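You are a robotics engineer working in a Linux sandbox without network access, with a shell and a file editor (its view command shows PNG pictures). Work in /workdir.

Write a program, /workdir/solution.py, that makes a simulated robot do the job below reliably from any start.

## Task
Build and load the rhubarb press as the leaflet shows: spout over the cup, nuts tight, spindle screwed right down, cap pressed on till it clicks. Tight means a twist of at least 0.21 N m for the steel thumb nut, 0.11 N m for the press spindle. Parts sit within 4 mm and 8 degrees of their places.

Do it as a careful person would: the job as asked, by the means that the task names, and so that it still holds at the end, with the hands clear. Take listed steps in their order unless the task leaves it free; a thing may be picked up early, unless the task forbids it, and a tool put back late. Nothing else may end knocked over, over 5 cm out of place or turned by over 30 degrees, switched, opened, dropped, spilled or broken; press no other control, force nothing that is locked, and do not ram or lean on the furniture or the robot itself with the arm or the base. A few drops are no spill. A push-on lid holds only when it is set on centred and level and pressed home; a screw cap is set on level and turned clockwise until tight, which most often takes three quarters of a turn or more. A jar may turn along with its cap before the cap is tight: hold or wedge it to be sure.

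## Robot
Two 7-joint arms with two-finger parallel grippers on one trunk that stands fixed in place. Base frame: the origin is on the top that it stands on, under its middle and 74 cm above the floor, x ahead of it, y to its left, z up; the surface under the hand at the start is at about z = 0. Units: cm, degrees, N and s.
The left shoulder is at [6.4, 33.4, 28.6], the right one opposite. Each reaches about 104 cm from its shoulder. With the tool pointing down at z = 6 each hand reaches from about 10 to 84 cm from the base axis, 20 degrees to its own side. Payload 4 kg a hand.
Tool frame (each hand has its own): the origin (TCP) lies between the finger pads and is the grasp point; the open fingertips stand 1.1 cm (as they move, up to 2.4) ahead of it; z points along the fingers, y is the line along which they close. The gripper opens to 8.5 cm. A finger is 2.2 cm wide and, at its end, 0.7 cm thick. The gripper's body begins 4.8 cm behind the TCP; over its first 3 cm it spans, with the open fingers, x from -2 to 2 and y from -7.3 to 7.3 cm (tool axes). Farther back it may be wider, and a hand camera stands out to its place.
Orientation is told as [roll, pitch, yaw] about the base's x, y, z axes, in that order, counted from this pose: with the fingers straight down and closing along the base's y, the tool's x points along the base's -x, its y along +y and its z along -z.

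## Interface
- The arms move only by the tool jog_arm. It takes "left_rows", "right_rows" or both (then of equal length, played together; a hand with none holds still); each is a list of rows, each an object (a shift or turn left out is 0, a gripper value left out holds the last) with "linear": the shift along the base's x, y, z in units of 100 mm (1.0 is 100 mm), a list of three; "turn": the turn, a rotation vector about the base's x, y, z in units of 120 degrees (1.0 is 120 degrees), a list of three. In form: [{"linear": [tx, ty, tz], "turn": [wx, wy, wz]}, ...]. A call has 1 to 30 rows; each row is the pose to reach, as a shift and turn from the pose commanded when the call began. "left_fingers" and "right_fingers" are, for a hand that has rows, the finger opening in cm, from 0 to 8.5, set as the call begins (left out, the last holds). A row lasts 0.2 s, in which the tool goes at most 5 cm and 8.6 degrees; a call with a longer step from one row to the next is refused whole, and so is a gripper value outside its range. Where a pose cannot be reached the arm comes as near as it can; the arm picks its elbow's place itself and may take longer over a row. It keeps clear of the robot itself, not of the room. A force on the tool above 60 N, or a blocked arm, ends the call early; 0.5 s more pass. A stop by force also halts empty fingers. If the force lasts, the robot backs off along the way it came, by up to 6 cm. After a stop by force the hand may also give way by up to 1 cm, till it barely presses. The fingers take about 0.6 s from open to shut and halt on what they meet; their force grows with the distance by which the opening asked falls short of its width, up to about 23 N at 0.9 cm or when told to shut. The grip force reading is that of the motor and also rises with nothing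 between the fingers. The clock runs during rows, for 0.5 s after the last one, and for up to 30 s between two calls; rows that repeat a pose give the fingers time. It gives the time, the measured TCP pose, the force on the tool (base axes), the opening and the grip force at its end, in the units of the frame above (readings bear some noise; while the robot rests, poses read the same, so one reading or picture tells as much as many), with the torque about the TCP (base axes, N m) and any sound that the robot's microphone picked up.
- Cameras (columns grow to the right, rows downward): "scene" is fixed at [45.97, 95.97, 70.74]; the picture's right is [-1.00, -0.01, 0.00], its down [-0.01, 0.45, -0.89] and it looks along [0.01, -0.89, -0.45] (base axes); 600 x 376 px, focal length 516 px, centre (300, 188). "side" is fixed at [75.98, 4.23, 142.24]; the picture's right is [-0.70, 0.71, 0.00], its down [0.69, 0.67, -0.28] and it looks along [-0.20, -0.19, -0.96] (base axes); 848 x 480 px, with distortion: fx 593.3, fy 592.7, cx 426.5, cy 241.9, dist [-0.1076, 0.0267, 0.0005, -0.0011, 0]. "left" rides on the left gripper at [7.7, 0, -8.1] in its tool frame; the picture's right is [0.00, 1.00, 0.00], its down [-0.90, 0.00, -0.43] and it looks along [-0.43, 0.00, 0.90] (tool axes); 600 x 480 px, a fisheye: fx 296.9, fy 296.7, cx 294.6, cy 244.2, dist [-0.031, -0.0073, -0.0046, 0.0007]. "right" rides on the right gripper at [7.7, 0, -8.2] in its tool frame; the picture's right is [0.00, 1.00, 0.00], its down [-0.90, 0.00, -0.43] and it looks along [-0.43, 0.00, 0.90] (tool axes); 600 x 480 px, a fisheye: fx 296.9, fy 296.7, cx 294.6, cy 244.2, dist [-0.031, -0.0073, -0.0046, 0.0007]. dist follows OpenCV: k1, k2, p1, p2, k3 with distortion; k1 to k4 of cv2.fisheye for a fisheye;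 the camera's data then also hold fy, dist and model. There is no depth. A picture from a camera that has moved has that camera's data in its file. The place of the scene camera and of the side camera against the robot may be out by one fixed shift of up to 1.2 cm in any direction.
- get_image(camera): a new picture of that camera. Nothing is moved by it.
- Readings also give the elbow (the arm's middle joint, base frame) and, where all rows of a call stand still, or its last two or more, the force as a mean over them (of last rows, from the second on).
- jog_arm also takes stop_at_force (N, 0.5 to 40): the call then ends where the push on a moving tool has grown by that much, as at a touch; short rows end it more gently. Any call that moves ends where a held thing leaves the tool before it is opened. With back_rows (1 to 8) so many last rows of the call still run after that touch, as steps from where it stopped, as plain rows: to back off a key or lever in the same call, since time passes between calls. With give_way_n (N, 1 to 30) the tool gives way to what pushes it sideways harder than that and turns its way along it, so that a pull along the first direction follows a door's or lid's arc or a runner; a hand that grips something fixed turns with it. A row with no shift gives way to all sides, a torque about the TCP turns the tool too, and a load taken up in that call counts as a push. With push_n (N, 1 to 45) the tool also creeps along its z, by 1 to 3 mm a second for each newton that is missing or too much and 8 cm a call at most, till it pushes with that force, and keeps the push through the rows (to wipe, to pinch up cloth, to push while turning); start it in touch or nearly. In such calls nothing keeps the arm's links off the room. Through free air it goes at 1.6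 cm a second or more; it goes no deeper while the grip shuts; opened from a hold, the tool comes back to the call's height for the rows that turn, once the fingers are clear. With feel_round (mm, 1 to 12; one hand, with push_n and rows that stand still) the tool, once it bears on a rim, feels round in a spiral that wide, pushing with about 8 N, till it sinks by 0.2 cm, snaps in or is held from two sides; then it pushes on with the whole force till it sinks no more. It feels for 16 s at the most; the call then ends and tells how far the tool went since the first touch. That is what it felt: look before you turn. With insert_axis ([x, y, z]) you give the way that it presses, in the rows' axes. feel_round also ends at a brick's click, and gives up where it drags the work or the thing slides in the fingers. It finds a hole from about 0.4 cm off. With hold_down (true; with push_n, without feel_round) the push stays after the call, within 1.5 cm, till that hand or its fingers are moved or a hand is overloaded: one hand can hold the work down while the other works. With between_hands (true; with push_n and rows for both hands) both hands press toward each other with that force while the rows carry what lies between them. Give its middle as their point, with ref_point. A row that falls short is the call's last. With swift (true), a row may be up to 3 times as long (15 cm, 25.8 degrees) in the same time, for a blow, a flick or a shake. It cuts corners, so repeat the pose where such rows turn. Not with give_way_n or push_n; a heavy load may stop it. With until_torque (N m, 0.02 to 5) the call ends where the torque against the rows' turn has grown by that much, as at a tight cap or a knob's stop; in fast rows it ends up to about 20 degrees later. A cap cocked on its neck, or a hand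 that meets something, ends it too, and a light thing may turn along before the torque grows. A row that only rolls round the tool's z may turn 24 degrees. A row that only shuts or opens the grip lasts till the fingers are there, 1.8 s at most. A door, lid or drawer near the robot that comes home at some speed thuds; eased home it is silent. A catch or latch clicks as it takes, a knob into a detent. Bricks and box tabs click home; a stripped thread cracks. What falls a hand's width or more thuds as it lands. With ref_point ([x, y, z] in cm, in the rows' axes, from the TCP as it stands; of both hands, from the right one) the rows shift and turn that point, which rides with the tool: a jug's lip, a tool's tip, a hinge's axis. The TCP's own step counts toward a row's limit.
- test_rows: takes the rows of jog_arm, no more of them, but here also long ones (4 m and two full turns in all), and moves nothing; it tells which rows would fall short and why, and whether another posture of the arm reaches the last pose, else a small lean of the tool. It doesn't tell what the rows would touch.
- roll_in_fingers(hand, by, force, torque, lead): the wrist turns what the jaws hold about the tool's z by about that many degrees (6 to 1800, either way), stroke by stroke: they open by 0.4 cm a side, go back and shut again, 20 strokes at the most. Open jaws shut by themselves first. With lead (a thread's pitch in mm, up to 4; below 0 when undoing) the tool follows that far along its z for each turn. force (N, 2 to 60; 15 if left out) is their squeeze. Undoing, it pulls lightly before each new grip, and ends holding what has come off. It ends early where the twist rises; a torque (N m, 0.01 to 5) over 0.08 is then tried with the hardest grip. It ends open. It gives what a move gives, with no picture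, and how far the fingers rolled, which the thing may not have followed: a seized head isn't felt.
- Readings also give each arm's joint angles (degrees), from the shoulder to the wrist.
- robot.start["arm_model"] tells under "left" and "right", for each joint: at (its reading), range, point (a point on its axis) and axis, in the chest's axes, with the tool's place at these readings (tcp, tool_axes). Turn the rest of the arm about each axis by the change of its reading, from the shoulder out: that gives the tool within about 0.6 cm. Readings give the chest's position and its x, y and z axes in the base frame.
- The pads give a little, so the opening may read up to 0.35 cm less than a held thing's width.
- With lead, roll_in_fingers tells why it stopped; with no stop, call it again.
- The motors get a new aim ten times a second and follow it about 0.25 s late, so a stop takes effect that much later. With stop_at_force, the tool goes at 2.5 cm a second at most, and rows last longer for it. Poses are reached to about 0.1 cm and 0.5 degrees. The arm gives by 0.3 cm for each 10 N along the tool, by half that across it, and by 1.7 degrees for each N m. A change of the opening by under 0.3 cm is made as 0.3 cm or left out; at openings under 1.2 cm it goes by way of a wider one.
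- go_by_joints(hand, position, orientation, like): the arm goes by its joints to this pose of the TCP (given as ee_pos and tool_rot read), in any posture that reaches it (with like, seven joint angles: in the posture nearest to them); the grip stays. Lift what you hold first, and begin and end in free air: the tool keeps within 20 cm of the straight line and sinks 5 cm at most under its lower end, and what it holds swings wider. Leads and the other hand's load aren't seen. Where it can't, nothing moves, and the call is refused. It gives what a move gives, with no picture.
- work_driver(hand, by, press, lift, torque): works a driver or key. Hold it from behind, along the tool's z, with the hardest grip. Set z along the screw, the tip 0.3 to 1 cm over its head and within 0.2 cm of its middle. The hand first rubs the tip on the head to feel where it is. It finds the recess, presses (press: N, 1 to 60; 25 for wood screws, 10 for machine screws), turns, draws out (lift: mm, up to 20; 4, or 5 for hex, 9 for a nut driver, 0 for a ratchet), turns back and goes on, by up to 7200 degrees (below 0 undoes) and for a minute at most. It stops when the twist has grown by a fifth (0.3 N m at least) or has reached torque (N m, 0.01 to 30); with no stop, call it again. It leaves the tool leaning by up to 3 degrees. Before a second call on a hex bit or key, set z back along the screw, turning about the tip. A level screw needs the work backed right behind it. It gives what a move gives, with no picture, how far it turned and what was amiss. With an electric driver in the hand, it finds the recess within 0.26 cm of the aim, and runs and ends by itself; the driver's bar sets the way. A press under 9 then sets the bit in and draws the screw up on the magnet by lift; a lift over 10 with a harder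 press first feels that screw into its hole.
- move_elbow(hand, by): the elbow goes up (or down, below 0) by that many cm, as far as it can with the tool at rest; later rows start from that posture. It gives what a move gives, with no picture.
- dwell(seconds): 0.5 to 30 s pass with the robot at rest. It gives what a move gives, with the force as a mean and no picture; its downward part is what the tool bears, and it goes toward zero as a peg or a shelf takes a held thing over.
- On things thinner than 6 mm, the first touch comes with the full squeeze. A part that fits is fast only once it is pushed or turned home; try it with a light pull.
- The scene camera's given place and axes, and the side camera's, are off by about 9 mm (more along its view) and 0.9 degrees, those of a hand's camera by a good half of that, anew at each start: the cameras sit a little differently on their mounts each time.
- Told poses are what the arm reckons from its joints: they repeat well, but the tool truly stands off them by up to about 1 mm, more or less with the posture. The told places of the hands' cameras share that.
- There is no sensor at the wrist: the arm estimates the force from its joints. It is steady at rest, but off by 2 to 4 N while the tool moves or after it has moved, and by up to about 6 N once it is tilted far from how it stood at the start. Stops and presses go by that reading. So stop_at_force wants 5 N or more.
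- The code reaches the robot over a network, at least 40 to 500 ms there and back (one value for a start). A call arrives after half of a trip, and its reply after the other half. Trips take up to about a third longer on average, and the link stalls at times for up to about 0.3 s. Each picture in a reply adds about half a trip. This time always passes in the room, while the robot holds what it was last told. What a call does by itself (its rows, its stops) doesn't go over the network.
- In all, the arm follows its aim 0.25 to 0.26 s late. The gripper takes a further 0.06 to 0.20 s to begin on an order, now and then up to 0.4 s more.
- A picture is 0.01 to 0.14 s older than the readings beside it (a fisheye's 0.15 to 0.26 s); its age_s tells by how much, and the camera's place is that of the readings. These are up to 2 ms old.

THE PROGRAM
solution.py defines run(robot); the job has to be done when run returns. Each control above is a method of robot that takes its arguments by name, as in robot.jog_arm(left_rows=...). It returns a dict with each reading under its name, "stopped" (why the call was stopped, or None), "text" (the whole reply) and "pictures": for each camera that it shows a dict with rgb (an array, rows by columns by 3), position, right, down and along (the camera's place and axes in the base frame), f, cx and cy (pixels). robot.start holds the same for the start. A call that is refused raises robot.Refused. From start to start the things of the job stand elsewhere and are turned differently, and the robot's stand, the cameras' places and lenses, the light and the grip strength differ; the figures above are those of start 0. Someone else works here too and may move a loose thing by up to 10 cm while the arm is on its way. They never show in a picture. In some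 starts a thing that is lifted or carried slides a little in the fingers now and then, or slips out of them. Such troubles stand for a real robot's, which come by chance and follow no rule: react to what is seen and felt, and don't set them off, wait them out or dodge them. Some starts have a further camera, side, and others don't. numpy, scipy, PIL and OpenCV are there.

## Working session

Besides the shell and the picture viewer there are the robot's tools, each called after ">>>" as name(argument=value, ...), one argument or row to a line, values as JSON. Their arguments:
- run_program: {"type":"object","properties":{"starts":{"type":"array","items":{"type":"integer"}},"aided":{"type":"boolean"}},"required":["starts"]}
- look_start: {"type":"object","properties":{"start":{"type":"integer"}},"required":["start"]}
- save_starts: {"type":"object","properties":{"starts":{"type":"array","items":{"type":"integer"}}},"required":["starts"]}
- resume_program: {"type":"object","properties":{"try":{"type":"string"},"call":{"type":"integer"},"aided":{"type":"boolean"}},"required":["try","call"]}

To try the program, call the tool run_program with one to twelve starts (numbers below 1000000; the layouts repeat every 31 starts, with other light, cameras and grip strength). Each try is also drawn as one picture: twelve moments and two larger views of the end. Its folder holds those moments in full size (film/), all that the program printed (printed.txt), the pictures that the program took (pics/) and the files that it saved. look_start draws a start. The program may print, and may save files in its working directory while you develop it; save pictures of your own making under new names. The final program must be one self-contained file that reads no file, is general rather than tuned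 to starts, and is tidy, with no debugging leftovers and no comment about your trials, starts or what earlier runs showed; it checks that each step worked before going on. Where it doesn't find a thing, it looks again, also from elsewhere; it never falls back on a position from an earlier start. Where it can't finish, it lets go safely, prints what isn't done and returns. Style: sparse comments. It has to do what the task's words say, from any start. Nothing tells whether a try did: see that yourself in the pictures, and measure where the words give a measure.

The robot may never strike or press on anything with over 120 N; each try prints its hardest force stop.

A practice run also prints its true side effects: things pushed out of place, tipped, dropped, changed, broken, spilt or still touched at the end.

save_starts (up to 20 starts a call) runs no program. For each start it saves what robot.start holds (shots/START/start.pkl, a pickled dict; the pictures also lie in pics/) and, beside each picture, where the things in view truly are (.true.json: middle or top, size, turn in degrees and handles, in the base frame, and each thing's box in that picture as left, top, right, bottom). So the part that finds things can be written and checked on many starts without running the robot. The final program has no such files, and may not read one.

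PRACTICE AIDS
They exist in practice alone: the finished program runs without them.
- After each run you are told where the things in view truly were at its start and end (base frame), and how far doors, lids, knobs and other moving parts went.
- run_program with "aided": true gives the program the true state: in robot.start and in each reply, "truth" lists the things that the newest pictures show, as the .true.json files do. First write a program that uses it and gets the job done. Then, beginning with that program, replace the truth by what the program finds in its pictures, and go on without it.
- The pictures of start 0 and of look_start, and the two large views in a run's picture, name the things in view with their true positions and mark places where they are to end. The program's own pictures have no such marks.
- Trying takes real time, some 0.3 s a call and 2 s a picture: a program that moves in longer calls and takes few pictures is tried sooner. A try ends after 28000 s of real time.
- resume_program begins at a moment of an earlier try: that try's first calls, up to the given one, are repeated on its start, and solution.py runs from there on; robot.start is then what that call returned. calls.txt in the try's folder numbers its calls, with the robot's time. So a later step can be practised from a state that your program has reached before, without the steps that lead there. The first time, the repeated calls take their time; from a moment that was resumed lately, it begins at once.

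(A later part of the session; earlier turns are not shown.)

```bash
cd /workdir; cat src/e_fit.py src/f_find.py
```

```text
# ---------------------------------------------------------------- fitting shapes to pictures

def find_edges(view, pixels, normals, reach):
    """Offsets along the normals to the likeliest edges, and the contrast there."""
    steps = np.arange(-math.ceil(reach) - 2, math.ceil(reach) + 2.1, 0.5)
    grid = pixels[:, None] + steps[:, None] * normals[:, None]
    along = normals[:, None, ::-1] * [1, -1]
    profile = sum(view.sample(grid + k * along, view.light) for k in (-1, 0, 1)) / 3
    slope = 2 * np.linalg.norm(ndimage.gaussian_filter1d(profile, 1.2, axis=1, order=1), axis=2)
    slope /= np.linalg.norm(profile, axis=2).mean(1, keepdims=True) ** 0.75 + 0.05
    peaks = (slope >= np.roll(slope, 1, 1)) & (slope > np.roll(slope, -1, 1)) & (np.abs(steps) <= reach)
    merit = np.where(peaks, np.sqrt(slope) * np.exp(-(steps / reach) ** 2), 0)
    rows, best = np.arange(len(pixels)), np.clip(merit.argmax(1), 1, len(steps) - 2)
    a, b, c = (slope[rows, best + k] for k in (-1, 0, 1))
    return steps[best] + np.clip(0.25 * (a - c) / np.minimum(a - 2 * b + c, -1e-9), -0.5, 0.5), np.where(merit.any(1), b, 0)


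class Sight:
    """A shape in one picture; where(x) gives its pose in the camera's frame for the unknowns x."""

    def __init__(self, view, shape, where, hidden=None):
        self.view, self.shape, self.where, self.hidden = view, shape, where, hidden

    def pixels(self, x):
        return self.view.lens(apply(self.where(x), self.points))

    def match(self, x, reach):
        T = self.where(x)
        eye = inv(T)[:3, 3]
        edges = self.shape.edges_from(eye)
        points = apply(T, edges[:, :3])
        seen = self.view.inside(self.view.lens(points), 5) & ~self.shape.hides(eye, edges[:, :3] + 0.06 * unit(eye - edges[:, :3]))
        if self.hidden is not None and seen.any():
            seen[seen] = ~self.hidden(self.view, apply(self.view.pose, points[seen]))
        self.points, self.share = edges[seen, :3], seen.mean()
        self.normals, self.found, self.contrast = np.zeros((0, 2)), np.zeros((0, 2)), np.zeros(0)
        if seen.any():
            pixels = self.pixels(x)
            self.normals = unit(self.view.lens(apply(T, self.points + 0.02 * edges[seen, 3:])) - pixels)[:, ::-1] * [1, -1]
            offsets, self.contrast = find_edges(self.view, pixels, self.normals, reach)
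            self.found = pixels + offsets[:, None] * self.normals

    def misses(self, x):
        return ((self.pixels(x) - self.found) * self.normals).sum(1)


class Fit:
    """Moves the unknowns, each within about its spread, till the shapes lie on the pictures' edges."""

    def __init__(self, sights, spread, reaches=(4, 3, 2, 1.5), guess=None, matched=False):
        spread = np.array(spread, float)
        free = np.flatnonzero(spread)
        x = np.zeros(len(spread)) if guess is None else np.array(guess, float)

        def misses(x):
            return np.concatenate([s.misses(x) for s in sights])

        for reach in reaches:
            for sight in () if matched else sights:
                sight.match(x, reach)
            trust = np.clip(np.concatenate([s.contrast for s in sights]) / 0.03 - 0.6, 0, 1)
            r = misses(x)
            J = np.array([(misses(x + 1e-4 * np.eye(len(x))[i]) - r) / 1e-4 for i in free]).T
            step = np.zeros(len(free))
            for scale in (1.0, 0.6, 0.4, 0.3, 0.25):
                w = trust / (1 + ((r + J @ step) / (scale * reach)) ** 2) ** 2
                H = J.T @ (J * w[:, None]) + np.diag(spread[free] ** -2.0)
                step = -np.linalg.solve(H, J.T @ (w * r) + x[free] / spread[free] ** 2)
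            x[free] += step
        self.x, self.sights = x, sights
        self.doubt = np.zeros(len(x))
        self.doubt[free] = np.sqrt(np.diag(np.linalg.inv(H)))
        hits = trust * np.exp(-(misses(x) / 0.9) ** 2)
        self.count, self.hits = len(hits), hits.sum()
        self.support = self.hits / (self.count + 4)
# ---------------------------------------------------------------- finding things

def ring(r, z, n=12):
    a = np.arange(n) * 2 * math.pi / n
    return np.c_[r * np.cos(a), r * np.sin(a), np.full(n, z)]


def spots(xs, ys, zs):
    return np.array(list(itertools.product(xs, ys, zs)), float)


LYING = frame((0, 0, 0.57), rot("y", 77.4))
LYING[0, 3] = -4.7

# For each thing: the turns to try, and patches of its surface with their tones.
LOOKS = {
    "base": (range(0, 360, 4), [("red", np.vstack([ring(4, BED_Z, 6), spots([-8.5, 8.5], [-4, 4.5], [1]), spots([-2, 2], [-11.5], [1])]))]),
    "leaflet": (range(0, 360, 2), [("bench", spots([-19, -10, 0, 10, 19], [-1.5], [0])),
                                   ("thing", apply(LEAFLET_LEAN, spots([-20, -10, 0, 10, 20], [1.2, 5.6], [0]))),
                                   ("bench", spots([-22.5, 22.5], [0, 1], [0]))]),
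    "cup": ([0], [("grey", ring(2.55, 3.6)), ("thing", ring(1.5, 3.6)), ("bench", ring(3.7, 3.6))]),
    "strainer": ([0], [("brass", ring(2.6, 2.5)), ("thing", ring(0.9, 2)), ("bench", ring(3.8, 2.5))]),
    "pan": (range(0, 360, 5), [("grey", np.vstack([ring(4.6, 2, 8), ring(1.5, 2, 3)])), ("bench", ring(6.5, 2)),
                               ("thing", spots([-0.5, 0.5], [-6.3, -7.0, -7.7], [1.5]))]),
    "basket": (range(0, 22, 3), [("pine", ring(4.0, 5.8, 16)), ("bench", ring(5.4, 5.8))]),
    "bag": (range(0, 90, 6), [("pink", np.vstack([ring(2.0, 1.5, 8), ring(0.8, 1.5, 3)])), ("bench", ring(3.9, 1.5))]),
    "disc": ([0], [("pale", np.vstack([ring(2.4, 1, 8), ring(1.0, 1, 4)])), ("bench", ring(3.7, 1))]),
    "plate": ([0], [("walnut", ring(2.9, 1)), ("grey", ring(0.7, 2.8, 6)), ("bench", ring(4.4, 1))]),
    "beam": (range(0, 180, 2), [("red", spots([-9.3, -6, -2, 2, 6, 9.3], [-0.9, 0.9], [1.8])),
                                ("bench", np.vstack([spots([-8, 0, 8], [-2.7, 2.7], [1.8]), spots([-11, 11], [0], [1.8])]))]),
    "nut": ([0], [("grey", ring(0.95, 1.6, 8)), ("bench", ring(2.2, 1.6))]),
    "spindle": (range(0, 360, 6), [("brass", apply(LYING, spots([-1.0], [-0.6, 0, 0.6], [4.6, 5.0]))),
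                                   ("thing", apply(LYING, spots([-0.3], [0], [0.7, 1.4, 2.1, 2.8, 6.3]))),
                                   ("bench", apply(LYING, spots([0], [-1.6, 1.6], [0.5, 2.0, 7.3])))]),
    "handle": (range(0, 180, 3), [("black", spots([-4.5, -2, 2, 4.5], [-0.5, 0.5], [1.3])),
                                  ("bench", np.vstack([spots([-4, 0, 4], [-2, 2], [1.3]), spots([-6.2, 6.2], [0], [1.3])]))]),
    "cap": ([0], [("red", ring(0.6, 1.5, 6)), ("bench", ring(1.9, 1.5))]),
    "holder": (range(0, 90, 5), [("walnut", spots([-1.7, 1.7], [-1.7, 1.7], [4.5])), ("bench", ring(4.0, 4.5))]),
}


class Chart:
    """The bench from above, in layers of height, as several views show it."""

    def __init__(self, world, views, centre, half, step, skip=()):
        self.world, self.views, self.step, self.skip = world, views, step, skip
        axis = np.arange(-half, half, step)
        self.cells = np.dstack([*np.meshgrid(axis + centre[0], axis + centre[1]), np.zeros((len(axis),) * 2)])
        self.layers = {}

    def sights(self, z):
        """For each view, the pixels of a layer's cells and how much they tell."""
        if z not in self.layers:
            points, self.layers[z] = self.cells + UP * z, []
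            for view in self.views:
                pixels = view.project(points)
                seen = view.inside(pixels)
                seen[seen] = ~self.world.hidden(view, points[seen], self.skip, grow=0.3)
                weight = seen * (view.pose[2, 3] - z) ** 2 * 2500 ** 2 / ((points - view.pose[:3, 3]) ** 2 @ np.ones(3)) ** 3
                self.layers[z].append((view, np.float32(pixels), np.float32(weight)))
        return self.layers[z]

    def layer(self, z, tone):
        """Likeness to a tone, or for None the edges as complex numbers of twice their angle."""
        if (z, tone) not in self.layers:
            total, weights = (0.003 if tone else 0), 0.01
            for view, pixels, weight in self.sights(z):
                if tone:
                    value = likeness(view.sample(pixels, view.tones), tone)
                else:
                    image = view.sample(pixels, view.soft)
                    dx, dy = (cv2.Sobel(image, -1, *d) / (8 * view.level) for d in ((1, 0), (0, 1)))
                    xx, yy, xy = (cv2.GaussianBlur(v.sum(-1), (0, 0), 0.6) for v in (dx * dx, dy * dy, dx * dy))
                    value = (yy - xx - 2j * xy) / (xx + yy + 0.05 ** 2)
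                total, weights = total + weight * value, weights + weight
            self.layers[z, tone] = (total / weights).ravel()
        return self.layers[z, tone]

    def gather(self, seeds, points, tone):
        offsets = np.round(points[:, :2] / self.step).astype(int) @ [1, len(self.cells)]
        return np.array([self.layer(round(2 * z) / 2, tone).take(seeds + offset, mode="clip") for offset, z in zip(offsets, points[:, 2])])

    def bench(self):
        """Cells that show bare bench, and cells within its outline."""
        bare = self.layer(0, "bench").reshape(self.cells.shape[:2]) > 0.5
        labels = ndimage.label(ndimage.binary_opening(bare, iterations=3))[0]
        sizes = np.bincount(labels.ravel())[1:]
        top = np.zeros(bare.shape, np.uint8)
        if len(sizes):
            cv2.fillConvexPoly(top, cv2.convexHull(np.argwhere(labels == 1 + sizes.argmax())[:, ::-1]), 1)
        return bare & (top > 0), top > 0

    def search(self, kind, allowed=None, most=6):
        """The likeliest resting poses of a kind of thing, as (score, pose)."""
        turns, patches = LOOKS[kind]
        rest = LYING if kind == "spindle" else np.eye(4)
        edges = SHAPES[kind].edges_from(apply(inv(rest), UP * 200))
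        points, ways = apply(rest, edges[:, :3]), edges[:, 3:] @ rest[:3, :3].T
        plain = (points[:, 2] < 6.2) & (np.abs(ways[:, 2]) < 0.92) & ((kind != "spindle") | (edges[:, 5] > 0.9))
        points, ways = points[plain], unit(ways[plain, :2]) @ [1, 1j]
        best, yaws = np.zeros(self.cells.shape[:2]), np.zeros(self.cells.shape[:2])
        for yaw in turns:
            R, seeds, score = rot("z", yaw).T, np.arange(best.size) if allowed is None else np.flatnonzero(allowed), 1.0
            for tone, patch in patches:
                share = self.gather(seeds, patch @ R, tone).mean(0)
                score = score * (np.minimum(0.3 + share, 1) if tone == "bench" else share)
                seeds, score = seeds[score > 0.25], score[score > 0.25]
            if len(seeds):
                turned = np.conj(ways * np.exp(1j * math.radians(yaw)))[:, None] ** 2
                score = score * (self.gather(seeds, points @ R, None) * turned).real.mean(0)
                better = score > best.flat[seeds]
                best.flat[seeds[better]], yaws.flat[seeds[better]] = score[better], yaw
        peaks = np.flatnonzero((best > 0.03) & (best == ndimage.maximum_filter(best, int(3 / self.step))))
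        peaks = peaks[np.argsort(-best.flat[peaks])][:most]
        return [(best.flat[i], flat(*self.cells.reshape(-1, 3)[i], yaws.flat[i]) @ rest) for i in peaks]


def fit_resting(world, name, pose, views, reaches=(4, 3, 2, 1.5)):
    """Pose of a thing that rests where it should, and how well the pictures bear it out."""
    def moved(x):
        return shifted(frame(pose[:3, 3], Rotation.from_rotvec(x[3:6]).as_matrix() @ pose[:3, :3]), x[:3])

    def lying(x):
        return moved(x) @ flat(0, 0, 4.1) @ twist([0, 0, 0, 0, x[6], 0]) @ flat(0, 0, -4.1)

    place = lying if lean_of(pose) > 45 else moved
    turn = 0.1 if len(LOOKS[kind_of(name)][0]) > 1 else 0
    sights = [Sight(v, SHAPES[kind_of(name)], lambda x, v=v: inv(v.pose) @ place(x), functools.partial(world.hidden, skip=[name]))
              for v in views]
    fit = Fit(sights, [1, 1, 0, 0, 0, turn, 0.15 * (place is lying)], reaches)
    return place(fit.x), fit


def calibrate(world, views, camera, mount, rolled=()):
    """The hand camera's true seat, and the base's pose, from views of the base and of the fingers.

    The rolled views differ by the last joint alone, so they share the arm's error."""
    base, shape = world.poses["base"], SHAPES["base"]
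    hidden = functools.partial(world.hidden, skip=["base"])
    sights = []
    for view in views:
        sight = Sight(view, shape, lambda x, v=view: inv(v.pose) @ base @ twist(x), hidden)
        sight.match(np.zeros(6), 1)
        if sight.share > 0.3:
            fit = Fit([sight], [1, 1, 0.6, 0.012, 0.012, 0.05], (10, 8, 6, 4, 3, 2, 1.5))
            sights += [sight] if fit.support > 0.5 else []
    if not sights:
        return None
    for i, sight in enumerate(sights):
        sight.where = lambda x, v=sight.view, i=i: inv(v.told @ mount @ twist(x[:6]) @ twist(x[12 + 6 * i:18 + 6 * i])) @ base @ twist(x[6:12])
    spread = [0.6] * 3 + [0.008] * 3 + [2, 2, 0, 0, 0, 0.1]
    for sight in sights:
        spread += [0.004, 0.004, 0.004, 0, 0, 0] if sight.view in rolled else [0.05, 0.05, 0.1, 0.001, 0.001, 0.001]
    x = Fit(sights, spread, (30, 10, 4, 2), matched=True).x
    still = copy.copy(views[-1])
    still.light = np.mean([v.light for v in views if v.gap == still.gap], 0)
    fingers = Sight(still, finger_shape(still.gap), lambda dx: inv(camera @ mount @ twist(x[:6] + dx)))
    starts = [[*d, 0, 0, 0] for d in itertools.product((-0.2, 0, 0.2), (-0.3, -0.15, 0, 0.15, 0.3), (-0.4, 0, 0.4))]
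    tries = [Fit([fingers], [1, 1, 1, 0, 0, 0.01], (3, 2, 1.5), start) for start in starts]
    fingers.match(max(tries, key=lambda fit: fit.support).x, 1.5)
    fingers.where = lambda x: inv(camera @ mount @ twist(x[:6]))
    fit = Fit(sights + [fingers], spread, (10, 4, 2, 1.5), x, matched=True)
    return mount @ twist(fit.x[:6]), base @ twist(fit.x[6:12])


NAMES = "leaflet beam pan basket disc plate strainer bag1 bag2 cup holder handle spindle nut1 nut2 cap".split()
LEAST = {"basket": 0.1, "spindle": 0.06, "handle": 0.12, "cap": 0.13, "holder": 0.1}


def footprint(name, pose):
    return cv2.convexHull(np.float32(apply(pose, SHAPES[kind_of(name)].cloud)[:, :2]))


def crowded(world, name, pose):
    """Whether the middle of a thing at this pose lies on another's ground."""
    middle = tuple(apply(pose, SHAPES[kind_of(name)].middle)[:2])
    return any(cv2.pointPolygonTest(footprint(other, at), middle, True) > -0.3 for other, at in world.poses.items() if other != name)


def find(world, chart, name, allowed=None):
    """The best resting pose for a thing in a chart that no other thing takes, or None."""
    kind, found = kind_of(name), []
    if kind == "spindle" and "holder" in world.poses:
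        upright = world.poses["holder"] @ flat(0, 0, 0.4)
        pose, fit = fit_resting(world, name, upright, chart.views, (3, 2, 1.5))
        if tone_share(world, chart.views, name, apply(upright, ring(1.1, 5.5)), "brass") > 0.4:
            return pose
    for score, pose in chart.search(kind, allowed):
        if score > LEAST.get(kind, 0.2) and not crowded(world, name, pose):
            pose, fit = fit_resting(world, name, pose, chart.views)
            if fit.support > 0.4 and score * fit.support > LEAST.get(kind, 0.2) and not (kind == "nut" and is_brass(world, chart.views, name, pose)):
                found.append((score * fit.support, pose))
    return max(found, key=lambda f: f[0])[1] if found else None


def tone_share(world, views, name, points, tone, also=()):
    """How much of what the views show of these points has that tone."""
    shares = []
    for view in views:
        pixels = view.project(points)
        seen = view.inside(pixels) & ~world.hidden(view, points, [name], also)
        shares += list(likeness(view.sample(pixels, view.tones), tone)[seen])
    return sum(shares) / (len(shares) + 0.5)


def is_brass(world, views, name, pose):
    """A glare can make a brass nut look white, but not from every side."""
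    return any(tone_share(world, [v], name, apply(pose, ring(r, 1.6)), "brass") > 0.2 for v in views for r in (0.9, 1.45))


def red_places(world, views):
    """Places where the base may stand, the likeliest first: broad red patches with bench around."""
    chart = Chart(world, views, (45, 0), 80, 1.0)
    red, bench = (chart.layer(z, tone).reshape(chart.cells.shape[:2]) for z, tone in ((3, "red"), (0, "bench")))
    score = ndimage.gaussian_filter(red, 5) * ndimage.gaussian_filter(bench, 14)
    peaks = np.flatnonzero((score > 0.01) & (score == ndimage.maximum_filter(score, 25)))
    return [chart.cells.reshape(-1, 3)[i] for i in peaks[np.argsort(-score.flat[peaks])]]
```

```bash
cd /workdir; cat src/g_world.py src/h_hand.py src/i_plan.py
```

```text
# ---------------------------------------------------------------- the room and paths through it

TALLEST, GRAIN = 27.0, 0.75


def kind_of(name):
    return name.rstrip("0123456789")


class World:
    """Where things are, and how much room there is among them."""

    def __init__(self):
        self.poses = {}
        self.fixtures = [Shape([tube(4.8, 0, 6), box(8.5, 3.8, 4, 14, x=-2.5), box(5, 2.3, 12, 100, x=-3)])]
        self.parked, self.built = {}, []
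        self.gaps, self.corner = None, None
        self.free = np.zeros((0, 4))

    def put(self, name, pose):
        """Notes where a thing is; what is built on the base goes along with it."""
        for rider in self.built if name == "base" else ():
            self.poses[rider] = pose @ inv(self.poses["base"]) @ self.poses[rider]
        self.poses[name] = pose

    def clutter(self, points):
        """Distance to whatever is not part of the job."""
        if self.gaps is None:
            return points[..., 2] - TALLEST
        x, y, z = np.moveaxis((points - self.corner) / GRAIN, -1, 0)
        return ndimage.map_coordinates(self.gaps, [y, x, z], order=1, mode="nearest")

    def things(self, skip=()):
        return [(SHAPES[kind_of(name)], pose) for name, pose in self.poses.items() if name not in skip]

    def clearance(self, points, radii, skip=(), sunk=0.0, most=4.0):
        """Least distance to anything, for each row of balls."""
        room = np.minimum(points[..., 2] + sunk, most + radii)
        room = np.minimum(room, self.clutter(points))
        for shape, pose in self.things(skip) + [(shape, np.eye(4)) for shape in [*self.fixtures, *self.parked.values()]]:
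            near = np.linalg.norm(points - apply(pose, shape.middle), axis=-1) < shape.reach + most + radii
            if near.any():
                local = apply(inv(pose), points[near])
                room[near] = np.minimum(room[near], shape.distance(local))
        return (room - radii).min(-1)

    def hidden(self, view, points, skip=(), also=(), grow=0.08):
        """Which points the fingers or other things hide from a view."""
        eye, hidden = view.pose[:3, 3], np.zeros(len(points), bool)
        rays = unit(points - eye)
        fingers = [] if view.tool is None else [(finger_shape(view.gap), view.tool)]
        for shape, pose in [*self.things(skip), *fingers, *also]:
            toward = apply(pose, shape.middle) - eye
            near = toward @ toward - (rays @ toward) ** 2 < (shape.reach + 2 * grow) ** 2
            if near.any():
                back = inv(pose)
                hidden[near] |= shape.hides(apply(back, eye), apply(back, points[near] - 3 * grow * rays[near]), grow)
        return hidden


def carry(poses, points):
    return np.einsum("nij,mj->nmi", poses[:, :3, :3], points) + poses[:, None, :3, 3]


def link_clearance(arm, world, q, balls):
    """Room between the arm's links and the things or its own hand."""
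    tools, joints, _ = arm.chain(q)
    t = np.linspace(0, 1, 7)[None, :, None]
    upper, fore = (joints[:, i:i + 1] + t * (joints[:, i + 2:i + 3] - joints[:, i:i + 1]) for i in (1, 3))
    links = np.hstack([upper[:, 3:], fore])
    bulky = balls[balls[:, 3] > 0.8]
    own = np.linalg.norm(carry(tools, bulky[:, :3])[:, :, None] - upper[:, None, :5], axis=-1) - bulky[:, 3:] - 5.0
    return np.minimum(world.clearance(links, np.full(links.shape[1], 5.0)), own.min((1, 2)))


def plan_path(arm, world, balls, start, goal, margin=2.0):
    """Clear ways from one posture to another, as lists of postures, the cheapest first."""
    def room(q):
        return np.minimum(world.clearance(carry(arm.chain(q)[0], balls[:, :3]), balls[:, 3]), link_clearance(arm, world, q, balls))

    known = {}

    def clear(a, b):
        key = (a.tobytes(), b.tobytes())
        if key not in known:
            ends = arm.chain([a, b])[0]
            n = 3 + int(np.abs(a - b).max() / 6 + np.linalg.norm(ends[0, :3, 3] - ends[1, :3, 3]) / 1.5)
            r = room(np.linspace(a, b, n))
            wanted = np.full(n, margin)
            for end, posture in ((0, start), (-1, goal)):
                if (a, b)[end] is posture:
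                    wanted = np.minimum(wanted, r[end] - 0.1 + 0.4 * np.abs(np.linspace(0, 1, n) + end) * margin)
            known[key] = bool((r >= wanted).all())
        return known[key]

    def above(q):
        T = arm.chain(q)[0][0]
        w = T[:3, 3] - arm.wrist * T[:3, 2] - arm.shoulder
        inward = unit([w[0], w[1], 0]) * np.clip((50 - math.hypot(w[0], w[1])) / 30, -0.7, 0.7)
        lifts = [(dz, pull) for dz in (3, 7, 12, 18, 26) for pull in (0, 1)]
        goals = np.array([shifted(T, dz * (UP + pull * inward)) for dz, pull in lifts])
        found, ok = arm.refine(np.tile(q, (len(goals), 1)), goals, np.array([1, 1, 0, 1, 1, 1, 1.0]), 15)
        ok &= (arm.slack(found) > 0.3) & (np.abs(found - q).max(1) < 70)
        return [(0, q)] + [(dz + pull, f) for (dz, pull), f, good in zip(lifts, found, ok) if good]

    for (_, a), (_, b) in sorted(itertools.product(above(start), above(goal)), key=lambda ab: ab[0][0] + ab[1][0]):
        if (a is start or clear(start, a)) and (b is goal or clear(b, goal)) and clear(a, b):
            yield [q for q in (a, b) if q is not start and q is not goal] + [goal]


def map_clutter(world, views):
    """Bounds the height of whatever else stands about, and notes where the bench is bare."""
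    chart = Chart(world, views, world.poses["base"][:2, 3], 72, GRAIN)
    top = chart.bench()[1]

    def sees_bench(points):
        seen, bare = np.zeros((2, len(points)), bool)
        for view in views:
            pixels = view.project(points)
            shown = view.inside(pixels) & ~world.hidden(view, points, grow=0.5)
            seen |= shown
            bare |= shown & (likeness(view.sample(pixels, view.tones), "bench") > 0.5)
        return seen, bare

    seen, bare = np.zeros((2, *top.shape), bool)
    seen[top], bare[top] = sees_bench(chart.cells[top])
    known = np.zeros(top.shape, np.uint8)
    for name, pose in world.poses.items():
        cv2.fillConvexPoly(known, np.int32(np.round((footprint(name, pose) - chart.cells[0, 0, :2]) / chart.step)), 1)
    known = ndimage.binary_dilation(known, iterations=2)
    for shape in world.fixtures:
        known |= shape.distance(chart.cells.reshape(-1, 3) + 5 * UP).reshape(top.shape) < 4
    other = ndimage.binary_opening(ndimage.binary_erosion(top, iterations=2) & seen & ~bare & ~known, np.ones((2, 2)))
    heights = np.interp(ndimage.distance_transform_edt(~top) * chart.step, [8, 9, 30, 31], [0, 6, 6, TALLEST])
    for z in np.arange(0.5, TALLEST, 1.5):
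        heights[other] = z + 1.5
        if other.any():
            other[other] = ~sees_bench(chart.cells[other] + UP * (z + 1.5))[1]
    levels = np.arange(0, 36, chart.step)
    world.gaps = np.float32(ndimage.distance_transform_edt(heights[..., None] <= levels) * chart.step - 0.6)
    world.corner = chart.cells[0, 0]
    room = ndimage.distance_transform_edt(top & (heights == 0) & (bare | known)) * chart.step
    world.free = np.dstack([chart.cells, room])[::4, ::4].reshape(-1, 4)


# ---------------------------------------------------------------- one arm at work

class Trouble(Exception):
    """A step did not go as it should."""


class Hand:
    """One arm with its gripper, its camera and what it holds."""

    def __init__(self, robot, side, world, readings):
        self.robot, self.side, self.world, self.reply = robot, side, world, readings
        self.arm = Arm(robot.start, side)
        self.aim = self.pose
        self.camera = inv(self.pose) @ View(robot.start["pictures"][side]).told
        self.mount, self.calibrated = np.eye(4), False
        self.load, self.seat, self.held = None, None, None
        world.fixtures.append(Shape([tube(5.0, 0, 33, 0.0, *self.arm.shoulder[:2])]))

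    def reading(self, name):
        return np.array(self.reply[f"{self.side}_{name}"])

    pose = property(lambda self: reading_frame(self.reply, self.side))
    joints = property(lambda self: self.reading("joint angles"))
    gap = property(lambda self: float(self.reading("finger_gap")))
    force = property(lambda self: self.reading("contact_force"))

    def order(self, control, **arguments):
        self.reply.update(getattr(self.robot, control)(**arguments))
        if self.load is not None and not self.holding():
            self.aim = self.pose
            raise Trouble(f"the {self.load} slipped out of the fingers")
        return self.reply["stopped"]

    def holding(self):
        return self.load is not None and self.gap > self.held - min(0.6 * self.held, 0.7)

    def jog(self, poses, fingers=None, **options):
        rows = [{"linear": list((T[:3, 3] - self.aim[:3, 3]) / 10), "turn": list(turn_between(self.aim, T) / 120)} for T in poses]
        if fingers is not None:
            options[self.side + "_fingers"] = float(np.clip(fingers, 0, 8.5))
        stopped = self.order("jog_arm", **{self.side + "_rows": rows}, **options)
        strayed = np.linalg.norm(self.pose[:3, 3] - poses[-1][:3, 3]) > 0.5
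        self.aim = self.pose if stopped or strayed or "push_n" in options or "give_way_n" in options else poses[-1]
        return stopped

    def slide(self, goal, step=2.5, **options):
        """Goes straight to a pose; tells why it stopped short, if it did."""
        start = self.aim
        n = max(1, math.ceil(max(np.linalg.norm(goal[:3, 3] - start[:3, 3]) / step, np.linalg.norm(turn_between(start, goal)) / 6)))
        poses = [between(start, goal, (i + 1) / n) for i in range(n)]
        for first in range(0, n, 30):
            stopped = self.jog(poses[first:first + 30], **options)
            if stopped:
                return stopped
        return None

    def fingers(self, gap):
        self.jog([self.aim] * 3, gap)

    def press(self, force, **options):
        """Pushes straight down."""
        return self.jog([self.aim] * 5, push_n=force, insert_axis=[0, 0, -1], **options)

    def turn_about(self, point, degrees, force):
        """Turns anticlockwise about the upright through a point, pushing down the while."""
        n = math.ceil(abs(degrees) / 6)
        rows = [{"turn": [0, 0, degrees * (i + 1) / n / 120]} for i in range(n)]
        self.order("jog_arm", **{self.side + "_rows": rows}, ref_point=[*(point - self.aim[:3, 3])[:2], 0], push_n=force, insert_axis=[0, 0, -1])
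        self.aim = self.pose

    def heard(self, sound):
        return any(line.startswith("heard") and sound in line for line in self.reply["text"].splitlines())

    def swing(self, q, goal=None):
        """Goes by the joints to a posture, in pieces that keep the tool near their chords."""
        way = np.linspace(self.joints, q, 25)
        poses = self.arm.chain(way)[0]
        if goal is not None:
            poses[-1] = goal
        done = 0
        while done < 24:
            for end in range(24, done, -1):
                p = poses[done:end + 1, :3, 3]
                bow = np.linalg.norm(p - np.linspace(p[0], p[-1], len(p)), axis=1).max()
                if bow < 14 and p[:, 2].min() > min(p[0, 2], p[-1, 2]) - 3:
                    break
            angles = Rotation.from_matrix(poses[end, :3, :3] @ DOWN).as_euler("xyz", degrees=True)
            stopped = self.order("go_by_joints", hand=self.side, position=list(poses[end, :3, 3]), orientation=list(angles), like=list(way[end]))
            self.aim, done = self.pose if stopped else poses[end], end
            if stopped:
                raise Trouble("stopped on the way: " + stopped)

    def balls(self, gap=None):
        balls = hand_balls(self.gap if gap is None else gap)
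        if self.load is None:
            return balls
        cloud = apply(self.seat, SHAPES[kind_of(self.load)].cloud)
        return np.vstack([balls, np.c_[cloud, np.zeros(len(cloud))]])

    def travel(self, q, goal=None):
        """Takes a clear way to a posture; tells whether there was one."""
        for refusals in range(3):
            path = next(itertools.islice(plan_path(self.arm, self.world, self.balls(), self.joints, q), refusals * 3, None), None)
            if path is None:
                break
            try:
                for via in path:
                    self.swing(via, goal if via is q else None)
                return True
            except self.robot.Refused as refusal:
                note("refused", refusal, self.joints, via)
        return False

    def shift(self, goal):
        """A short move that ends more exactly than a jog does."""
        try:
            self.swing(self.arm.refine([self.joints], goal[None])[0][0], goal)
        except self.robot.Refused:
            self.slide(goal)

    def postures(self, poses, balls):
        """A posture for each pose, and what it costs; the cost is infinite where there is none."""
        q, cost = np.zeros((len(poses), 7)), np.full(len(poses), np.inf)
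        for swivel in (0, 30, -30, 60, -60):
            left = np.flatnonzero(np.isinf(cost))
            if len(left):
                q[left], slack = self.arm.solve(poses[left], swivel)
                good = (slack > 0.6) & (link_clearance(self.arm, self.world, q[left], balls) > 1.2)
                cost[left[good]] = abs(swivel) / 2 + 20 * np.maximum(1.2 - slack[good], 0)
        return q, cost

    def visit(self, poses, costs=0.0, roll=0):
        """Goes to the handiest of these poses that it can; gives its index, or None."""
        poses, balls = np.array(poses), self.balls()
        q, cost = self.postures(poses, balls)
        cost += costs + 0.2 * np.abs(q - self.joints).max(1) + self.arm.cramped(q, roll)
        cost[self.world.clearance(carry(poses, balls[:, :3]), balls[:, 3]) < 1.5] = np.inf
        for i in np.argsort(cost)[:5]:
            if np.isfinite(cost[i]) and self.travel(q[i], poses[i]):
                return i
        return None

    def looking(self, at, yaw, pitch, distance):
        T = tool_frame((0, 0, 0), yaw, pitch)
        eye = T @ self.camera @ self.mount
        return shifted(T, at - distance * eye[:3, 2] - eye[:3, 3])

    def look(self):
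        picture = self.robot.get_image(camera=self.side)["pictures"][self.side]
        return View(picture, self.mount, self.pose, round(self.gap, 2))

    def park(self):
        """Folds the arm up over its own shoulder."""
        self.slide(raised(self.aim, np.clip(44 - self.aim[2, 3], 0, 10)))
        q = self.joints
        if not self.travel(np.array([q[0], -8, 0, 40, 0, 110, q[6]])):
            raise Trouble(f"the {self.side} arm finds no way to fold up")
        joints = [*self.arm.chain(self.joints)[1][0, 1::2], self.pose[:3, 3]]
        points = np.vstack([np.linspace(a, b, 5) for a, b in zip(joints, joints[1:])])
        self.world.parked[self.side] = Shape([Solid(frame(p), (6, 6, 6), 0.0) for p in points])


# ---------------------------------------------------------------- choosing grips

ROUND = range(0, 360, 15)
PITCHES = (0, 10, -10, 20, -20, 32, -32, 45, -45, 58)
HOVER = 7.0

# For each thing: turns that leave it the same; the grip's radius from its axis, its height and
# the least height of the fingertips; its width there, and the opening to come in with.
HOLDS = {
    "cup": (ROUND, 0, 2.3, 1.0, 5.4, 7.2),
    "strainer": (ROUND, 0, 2.25, 1.2, 5.7, 7.4),
    "pan": ([0], 5.35, 1.4, 0.5, 0.3, 2.4),
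    "basket": (np.arange(16) * 22.5, 4.02, 5.2, 4.0, 0.65, 2.4),
    "bag": (range(0, 360, 90), 0, 0.95, 0.15, 5.4, 7.4),
    "disc": (ROUND, 0, 0.55, 0.1, 5.8, 7.4),
    "plate": (ROUND, 0, 2.0, 1.25, 2.8, 4.4),
    "beam": ([0, 180], 0, 1.0, 0.15, 3.4, 5.0),
    "nut": (ROUND, 0, 1.05, 0.4, 2.85, 4.5),
    "spindle": (ROUND, 0, 4.8, 4.3, 3.0, 4.5),
    "handle": ([0, 180], 0, 0.7, 0.12, 2.2, 3.8),
    "cap": (ROUND, 0, 0.9, 0.15, 2.2, 3.8),
}


def grips_for(kind, lying=False):
    """Tool poses in a thing's frame, and their pitches."""
    _, radius, height, lowest, width, _ = HOLDS[kind]
    if lying:
        grips = [(tool_frame((0, 0, height), yaw, pitch) @ flat(0, 0, 0.8 - tip_lead(width)), pitch)
                 for yaw, sign in ((0, -1), (180, 1)) for pitch in sign * np.arange(24, 100, 6)]
    else:
        grips = []
        for pitch in PITCHES:
            sine, cosine = abs(math.sin(math.radians(pitch))), math.cos(math.radians(pitch))
            depth = min((height - lowest - 0.8 * sine) / cosine, 0.42 if kind == "bag" else 1.6)  # a bag let go from a deep grip tumbles
            if depth > 0.1:
                for around in range(-135, 136, 15) if kind == "pan" else [90] if kind == "basket" else [0]:
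                    for yaw in (0, 180) if radius else [0]:
                        tool = flat(0, 0, 0, around) @ tool_frame((0, radius, height), yaw, pitch) @ flat(0, 0, depth - tip_lead(width))
                        grips.append((tool, pitch))
    return np.array([tool for tool, _ in grips]), np.abs([pitch for _, pitch in grips])


def rate_grips(hand, name, poses, grips, rise, gap):
    """For each pose of a thing and each grip: the posture with the hand raised over it, and a cost."""
    world, kind = hand.world, kind_of(name)
    tools = (poses[:, None] @ grips[None]).reshape(-1, 4, 4)
    balls = np.vstack([hand_balls(gap), hand_balls(HOLDS[kind][4])])
    body = balls[balls[:, 3] > 0.5]
    own = np.array([(SHAPES[kind].distance(apply(grip, body[:, :3])) - body[:, 3]).min() for grip in grips])
    points = carry(tools, balls[:, :3])
    room = np.where(((points[..., 2] - balls[:, 3]).min(1) > 0.0) & np.tile(own > 0.2, len(poses)), 2.0, -1.0)
    for dz in np.linspace(0, rise, 3 + int(rise / 1.6)):
        left = room > 0.1
        room[left] = np.minimum(room[left], world.clearance(points[left] + UP * dz, balls[:, 3], [name], sunk=9, most=2))
    q, cost = np.zeros((len(tools), 7)), np.full(len(tools), np.inf)
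    left = np.flatnonzero(room > 0.1)
    if len(left):
        low, price = hand.postures(tools[left], balls)
        lifted = tools[left]
        lifted[:, 2, 3] += rise
        q[left], reached = hand.arm.refine(low, lifted)
        cost[left] = np.where(reached & (hand.arm.slack(q[left]) > 0.4), price + 60 * np.maximum(1 - room[left], 0) ** 2, np.inf)
    return q.reshape(len(poses), len(grips), 7), cost.reshape(len(poses), len(grips))


def turned(pose, turns):
    return np.array([pose @ flat(0, 0, 0, turn) for turn in turns])


def parting(kind):
    """The opening at which a thing is let go."""
    return HOLDS[kind][4] + 0.9
```

```bash
cd /workdir; cat src/j_eye.py src/k_move.py
```

```text
# ---------------------------------------------------------------- looking about

class Scout:
    """Moves a hand's camera about and keeps the world up to date."""

    def __init__(self, robot):
        self.robot, self.world = robot, World()
        readings = dict(robot.start)
        self.hands = [Hand(robot, side, self.world, readings) for side in ("left", "right")]
        self.hand = self.main = None

    def use(self, hand):
        if hand is not self.hand:
            for other in self.hands:
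                if other is not hand and other.side not in self.world.parked:
                    other.park()
            self.world.parked.pop(hand.side, None)
            self.hand = hand

    def look_at(self, place, distance=43.0, avoid=()):
        """A view from above a place with the camera turned away from the yaws to avoid, or None."""
        hand = self.hand
        ways = [(yaw, pitch, distance + more) for yaw in ROUND for pitch in (25, 10, -8) for more in (0, 6)
                if all(abs(wrap(yaw - other)) >= 80 for other in avoid)]
        costs = np.array([25 - pitch + 3 * (far - distance) for _, pitch, far in ways])
        return None if hand.visit([hand.looking(place, *way) for way in ways], costs) is None else hand.look()

    def look_round(self, place, count, distance=43.0):
        views = []
        for _ in range(count):
            view = self.look_at(place, distance, [heading(-v.pose[:3, 1]) for v in views])
            views += [] if view is None else [view]
        return views

    def roll_round(self):
        """Views of the base from close above, between which only the wrist rolls."""
        hand, views = self.hand, []
        above = self.world.poses["base"][:3, 3] + 24 * UP
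        if hand.visit([tool_frame(above, yaw) for yaw in ROUND]) is not None:
            q = hand.joints
            for roll in np.array([120, 0, -120]) * math.copysign(1, q[6]):
                if hand.travel(np.r_[q[:6], roll]):
                    views.append(hand.look())
        return views

    def calibrate(self, views, rolled=()):
        hand, views = self.hand, [*views, *rolled]
        result = calibrate(self.world, views, hand.camera, hand.mount, rolled)
        note("calibrated", len(views), result and np.r_[result[0][:3, 3], Rotation.from_matrix(result[0][:3, :3]).as_rotvec()], result and result[1][:3, 3])
        if result is None:
            return False
        hand.mount, base = result
        hand.calibrated = True
        self.world.put("base", base)
        for view in views:
            view.pose = view.told @ hand.mount
        return True

    def find_base(self):
        """Finds the base, and calibrates the nearer arm's camera on it; gives the views taken."""
        world, start = self.world, self.robot.start
        views = [View(picture, tool=reading_frame(start, name) if name in ("left", "right") else None, gap=8.5)
                 for name, picture in start["pictures"].items()]
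        places = red_places(world, views)[:3] + [np.array([x, y, 0.0]) for y in (-40, 40, 0) for x in (45, 70)]
        for _ in range(10):
            place = places.pop(0) if places else None
            if place is None:
                break
            self.use(min(self.hands, key=lambda hand: np.linalg.norm(hand.arm.shoulder - place)))
            world.poses.clear()
            views = self.look_round(place, 1)
            found = Chart(world, views, place, 30, 0.4).search("base") if views else []
            if found and found[0][0] > 0.25:
                world.poses["base"] = found[0][1]
                for _ in range(2):
                    view = self.look_at(found[0][1][:3, 3], avoid=[heading(-v.pose[:3, 1]) for v in views])
                    views += [] if view is None else [view]
                if len(views) > 1 and self.calibrate(views):
                    return views
                places.insert(0, found[0][1][:3, 3])
        raise Trouble("the press base is not to be found")

    def survey(self):
        """Finds every part, looking more closely wherever one is, or may be, far from all views."""
        world = self.world
        views = self.find_base()
        self.main = self.hand
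        base, tried = world.poses["base"], [world.poses["base"][:3, 3]]
        for rounds_left in range(5, -1, -1):
            world.poses = {"base": base}
            chart = Chart(world, views, base[:2, 3], 62, 0.3)
            top = chart.bench()[1]
            for name in NAMES:
                pose = find(world, chart, name, ndimage.binary_dilation(top, iterations=10))
                if pose is not None:
                    world.poses[name] = pose
            missing = [name for name in NAMES if name not in world.poses and name != "leaflet"]
            wanted = np.array([pose[:3, 3] for name, pose in world.poses.items() if name != "leaflet"]) * [1, 1, 0]
            wanted = wanted[distances(wanted, tried).min(1) > 19]
            if missing and not len(wanted):
                wanted = chart.cells[::20, ::20][ndimage.binary_erosion(top, iterations=30)[::20, ::20]]
                wanted = wanted[(distances(wanted, tried).min(1) > 17) & ~world.hidden(views[0], wanted)]
            note("survey", len(views), "missing", missing, "wanted", len(wanted))
            if not len(wanted) or not rounds_left:
                break
            for _ in range(3):
                if len(wanted):
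                    near = distances(wanted, wanted) < 17
                    group = near[np.argmax(near.sum(1) - 0.1 * distances(wanted, tried[:1])[:, 0])]
                    tried.append(wanted[group].mean(0))
                    views += self.look_round(tried[-1], 1, 41)
                    wanted = wanted[~group]
        map_clutter(world, views)
        self.calibrate(views[:3], self.roll_round())
        for view in views:
            view.pose = view.told @ self.hand.mount
        for name in world.poses.keys() & set(NAMES):
            world.poses[name] = fit_resting(world, name, world.poses[name], views, (8, 5, 3, 2, 1.5))[0]
        map_clutter(world, views)

    def check(self, name, views):
        """Whether a loose thing still stands where it was; None where the views can't tell."""
        pose, fit = fit_resting(self.world, name, self.world.poses[name], views, (8, 5, 3, 2, 1.5))
        if max(sight.share for sight in fit.sights) < 0.3:
            return None
        note("check", name, fit.support, pose[:2, 3] - self.world.poses[name][:2, 3])
        if fit.support > 0.4:
            self.world.put(name, pose)
        return fit.support > 0.4

    def search(self, name, place, views=()):
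        """Looks for a thing that is not where it was, in ever wider circles."""
        world, views = self.world, list(views)
        skip = [name, *world.built] if name == "base" else [name]
        for count, distance, half in ((0, 0, 12), (1, 32, 16), (2, 36, 24), (3, 46, 45)):
            views += self.look_round(place * [1, 1, 0], count, distance)
            pose = find(world, Chart(world, views, place, half, 0.25, skip), name) if views else None
            note("search", name, len(views), pose is not None and pose[:2, 3] - place[:2])
            if pose is not None:
                world.put(name, pose)
                return
        raise Trouble(f"the {name} is not to be found")
# ---------------------------------------------------------------- taking and setting down

class Place:
    """Where a thing is to rest, in the frame of an anchor, and how it is to be brought there."""

    def __init__(self, anchor, rest, turns, drop=0.0, rise=HOVER, near=1.5, plumb=90, snug=False, roll=0):
        self.anchor, self.rest, self.turns = anchor, rest, turns
        self.drop, self.rise, self.near, self.plumb, self.snug, self.roll = drop, rise, near, plumb, snug, roll

    def poses(self, world):
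        """Poses to let go at."""
        pose = raised(world.poses.get(self.anchor, np.eye(4)) @ self.rest, self.drop)
        return np.array([frame(pose[:3, 3], rot("z", turn) @ pose[:3, :3]) for turn in self.turns])


class Mover(Scout):
    """Picks things up and brings them to their places."""

    def rate(self, hand, name, poses, place):
        """Grips for a thing, and for each of its poses and each grip a posture and the cost of going on to a place."""
        kind, lying = kind_of(name), lean_of(poses[0]) > 45
        grips, pitches = grips_for(kind, lying)
        grips, pitches = grips[pitches <= place.plumb], pitches[pitches <= place.plumb]
        onward = rate_grips(hand, name, place.poses(self.world), grips, place.rise, parting(kind))[1].min(0)
        q, cost = rate_grips(hand, name, poses, grips, HOVER, HOLDS[kind][5])
        return grips, q, cost + onward + 0.8 * (np.abs(pitches - 40) if lying else pitches)

    def plan(self, hand, name, place):
        """Ways to take a thing that let it be set at a place, as (cost, posture, tool pose), the best first."""
        pose = self.world.poses[name]
        poses = turned(pose, [0] if lean_of(pose) > 45 else HOLDS[kind_of(name)][0])
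        grips, q, cost = self.rate(hand, name, poses, place)
        cost += 0.08 * np.abs(q - hand.joints).max(2)
        best = [np.unravel_index(i, cost.shape) for i in np.argsort(cost, axis=None)[:6]]
        return [(cost[i, j], q[i, j], poses[i] @ grips[j]) for i, j in best if np.isfinite(cost[i, j])]

    def take(self, name, ways):
        """Grips a thing in the first of these ways that it can reach, and lifts it."""
        world, hand, kind = self.world, self.hand, kind_of(name)
        width, wide = HOLDS[kind][4:]
        hand.fingers(wide)
        tool = next((tool for _, q, tool in ways if hand.travel(q, raised(tool, HOVER))), None)
        if tool is None:
            raise Trouble(f"no way leads to the {name}")
        grip = inv(world.poses[name]) @ tool
        self.review(name, hand.look())
        tool = world.poses[name] @ grip
        hand.shift(raised(tool, HOVER))
        if hand.slide(tool, stop_at_force=9):
            raise Trouble(f"the fingers met something on the way down to the {name}")
        hand.fingers(0)
        note("gripped", name, hand.gap, hand.force)
        if not width - min(0.6 * width, 0.4) < hand.gap < width + 0.4:
            raise Trouble(f"the fingers shut to {hand.gap:.1f} cm on the {name}")
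        hand.load, hand.seat, hand.held = name, inv(hand.pose) @ world.poses.pop(name), hand.gap
        self.see_load(hand.look(), resting=True)
        hand.slide(raised(hand.aim, HOVER))

    def review(self, name, view):
        """Makes sure that a thing, and those around it, still stand where they were."""
        world = self.world
        before = dict(world.poses)
        around = [other for other, pose in before.items() if other not in (name, "leaflet", *world.built) and apart(pose, view.tool) < 16]
        doubtful = [] if self.check(name, [view]) else [name]
        doubtful += [other for other in around if self.check(other, [view]) is False]
        aim = self.hand.aim
        for other in doubtful:
            self.search(other, before[other][:3, 3], [view])
        moved = [other for other in doubtful if apart(world.poses[other], before[other]) > 0.8]
        if moved or self.hand.aim is not aim:
            raise Trouble("not where they were: " + ", ".join(doubtful))

    def see_load(self, view, resting=False):
        """Measures how the held thing sits in the fingers; once lifted, it may have slid down in them."""
        hand, seat = self.hand, self.hand.seat
        eye = inv(view.pose) @ view.tool
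        fall = frame(axes=rot("y", math.degrees(math.atan2(-view.tool[2, 0], -view.tool[2, 2]))))

        def fit(spread, guess=None):
            sight = Sight(view, SHAPES[kind_of(hand.load)], lambda x: eye @ fall @ twist(x) @ inv(fall) @ seat, self.world.hidden)
            return Fit([sight], spread, (5, 3, 2, 1.5), guess)

        def likeliest(spread, across, down, pivots):
            fits = [fit(spread, [x, 0, z, 0, pivot, 0]) for x in across for z in down for pivot in pivots]
            return max(fits, key=lambda f: f.support - 0.04 * np.linalg.norm(f.x[:3]) - 0.2 * abs(f.x[4]))

        if resting:
            best = likeliest([0.2, 0.1, 0.03, 0.003, 0.003, 0.02 * (len(LOOKS[kind_of(hand.load)][0]) > 1)], (0, -0.15, 0.15, -0.3, 0.3), [0], [0])
            note("seat", hand.load, best.support, best.x, dev=(view, best))
        else:
            best = likeliest([0.02, 0.05, 0.3, 0.004, 0.005, 0.004], [0], (0, -0.25, 0.25, 0.5, 0.75, 1), [0])
            free = likeliest([0.3, 0.05, 0.3, 0.01, 0.05, 0.01], (0, -0.3, 0.3), (best.x[2],), (0, -0.12, 0.12))
            note("load", hand.load, best.support, best.x[2], free.support, free.support > 1.3 * best.support and free.x, dev=(view, best))
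            best = free if free.support > 1.3 * best.support else best
        if best.support < 0.25:
            raise Trouble(f"the {hand.load} is not seen in the fingers")
        hand.seat = fall @ twist(best.x) @ inv(fall) @ seat

    def see_anchor(self, name, view):
        """Pose of the base or the holder, as this very posture of the arm reckons it."""
        world, hand = self.world, self.hand
        pose = world.poses[name]
        load = [] if hand.load is None else [(SHAPES[kind_of(hand.load)], view.tool @ hand.seat)]
        sight = Sight(view, SHAPES[name], lambda x: inv(view.pose) @ pose @ twist(x), functools.partial(world.hidden, skip=[name], also=load))
        fit = Fit([sight], [0.5, 0.5, 0.03, 0.0005, 0.0005, 0.05], (8, 5, 3, 2, 1.5))
        note("anchor", name, fit.support, fit.count, fit.x, dev=(view, fit))
        return pose @ twist(fit.x) if fit.support > 0.4 else None

    def bring(self, place):
        """Holds the load just over its place; gives the pose that it is to be let go at."""
        world, hand, name = self.world, self.hand, self.hand.load
        for _ in range(3):
            poses, grip = place.poses(world), inv(hand.seat)
            q, cost = (v[:, 0] for v in rate_grips(hand, name, poses, grip[None], place.rise, parting(kind_of(name))))
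            cost += 0.08 * np.abs(q - hand.joints).max(1) + hand.arm.cramped(q, place.roll)
            i = next((i for i in np.argsort(cost)[:5] if np.isfinite(cost[i]) and hand.travel(q[i], raised(poses[i] @ grip, place.rise))), None)
            if i is None:
                raise Trouble(f"no way leads to the {name}'s place")
            view = hand.look()
            self.see_load(view)
            if place.anchor is None:
                return poses[i]
            anchor = self.see_anchor(place.anchor, view)
            if anchor is not None:
                break
            self.search(place.anchor, world.poses[place.anchor][:3, 3])
        else:
            raise Trouble(f"the {place.anchor} is not seen well")
        relative = inv(world.poses[place.anchor]) @ poses[i]
        world.put(place.anchor, flat(*anchor[:2, 3], 0, yaw_of(anchor)))
        over = raised(anchor @ relative @ inv(hand.seat), place.near)
        hand.shift(raised(over, hand.aim[2, 3] - over[2, 3]))
        if over[2, 3] < hand.aim[2, 3] - 4 and hand.slide(raised(over, 3)) or hand.slide(over, stop_at_force=10):
            raise Trouble(f"the {name} met something on its way down")
        view = hand.look()
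        self.see_load(view)
        again = self.see_anchor(place.anchor, view)
        if again is None:
            raise Trouble(f"the {place.anchor} is not seen well")
        hand.shift(raised(again @ relative @ inv(hand.seat), place.near))
        return again @ relative

    def height(self, pose):
        return (self.hand.pose @ self.hand.seat)[2, 3] - pose[2, 3]

    def lower(self, pose):
        """Lowers the load till it bears on something; tells how high over the pose it then is."""
        hand, above = self.hand, self.height(pose)
        if above <= 0.8 or not hand.slide(raised(hand.aim, 0.6 - above), 0.25, stop_at_force=8):
            hand.slide(raised(hand.aim, -min(above, 0.6) - 0.45), 0.1, stop_at_force=5)
        note("lowered", self.height(pose), hand.force)
        return self.height(pose)

    def settle(self, pose, place):
        """Brings the load home from just over its place, feeling about for a snug fit."""
        hand = self.hand
        for wiggle in (0, 7, -14, 0) if place.snug else ():
            if self.lower(pose) < 0.4:
                return
            if wiggle and len(place.turns) == 4:
                hand.turn_about(pose[:3, 3], wiggle, 5)
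            else:
                hand.press(8, feel_round=3)
        if self.lower(pose) > 0.4:
            raise Trouble(f"the {hand.load} stands {self.height(pose):.1f} cm too high")

    def release(self, pose, rise=HOVER):
        """Lets the load go, to rest at a pose, and draws back."""
        hand, name = self.hand, self.hand.load
        hand.load = None
        hand.fingers(parting(kind_of(name)))
        self.world.poses[name] = pose
        hand.slide(raised(hand.aim, rise))

    def set_down(self, place):
        hand = self.hand
        pose = self.bring(place)
        if place.drop:  # the fingers don't fit into the basket: they stop just over its rim
            tips = apply(hand.aim, finger_shape(round(hand.gap, 2)).cloud)[:, 2].min()
            if hand.slide(raised(hand.aim, RIM_Z + 0.25 - tips), 0.25, stop_at_force=6):
                raise Trouble(f"the {hand.load} met the basket")
        else:
            self.settle(pose, place)
        self.release(raised(pose, -place.drop))

    def stages(self, name, place):
        """Free places on the bench from which the main hand can take a thing on to its place."""
        world, reach = self.world, SHAPES[kind_of(name)].reach
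        at = self.hand.pose if self.hand.load else world.poses[name]
        spots = world.free[:, :3]
        room = np.minimum(world.free[:, 3], world.clearance(spots[:, None] + 0.7 * UP, np.zeros(1), sunk=99, most=16))
        cost = 4 * np.maximum(reach + 5 - room, 0) + 0.05 * distances(spots, [at[:3, 3]])[:, 0] + 0.5 * np.maximum(25 - spots[:, 0], 0)
        for hand in (self.main, self.hand):
            cost += np.maximum(np.abs(distances(spots, [hand.arm.shoulder])[:, 0] - 48) - 12, 0)
        cost[room < reach + 1] = np.inf
        for _ in range(6):
            if np.isfinite(cost.min(initial=np.inf)):
                spot = spots[cost.argmin()]
                cost[distances(spots, [spot])[:, 0] < 8] = np.inf
                stage = Place(None, flat(*spot) @ (LYING if name == "spindle" else np.eye(4)), ROUND)
                onward = self.rate(self.main, name, stage.poses(world), place)[2].min(1)
                stage.turns = np.array(ROUND)[onward < min(onward.min() + 20, 200)]
                if len(stage.turns):
                    yield stage

    def fetch(self, name, place):
        """Gets a thing into the main hand so that it can go to its place, by way of the bench if need be."""
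        world, main = self.world, self.main
        if self.hand.load is not None:
            grip = inv(self.hand.seat)[None]
            for stage in self.stages(name, place):
                if np.isfinite(rate_grips(self.hand, name, stage.poses(world), grip, HOVER, parting(kind_of(name)))[1]).any():
                    self.set_down(stage)
                    break
            else:
                return
        self.use(main)
        ways = self.plan(main, name, place)
        note("ways", name, [(round(w[0]), round(lean_of(w[2] @ frame(axes=DOWN)))) for w in ways[:3]])
        if ways:
            return self.take(name, ways)
        for hand in sorted(self.hands, key=lambda hand: hand is not main):
            self.use(hand)
            if not hand.calibrated and not self.calibrate(self.look_round(world.poses["base"][:3, 3], 3)):
                raise Trouble(f"the {hand.side} camera does not see the base")
            for stage in self.stages(name, place):
                ways = self.plan(hand, name, stage)
                if ways:
                    note("stage", hand.side, stage.rest[:2, 3], ways[0][0])
                    self.take(name, ways)
                    self.set_down(stage)
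                    self.use(main)
                    return self.take(name, self.plan(main, name, place))
        raise Trouble(f"no hand can get hold of the {name}")
```

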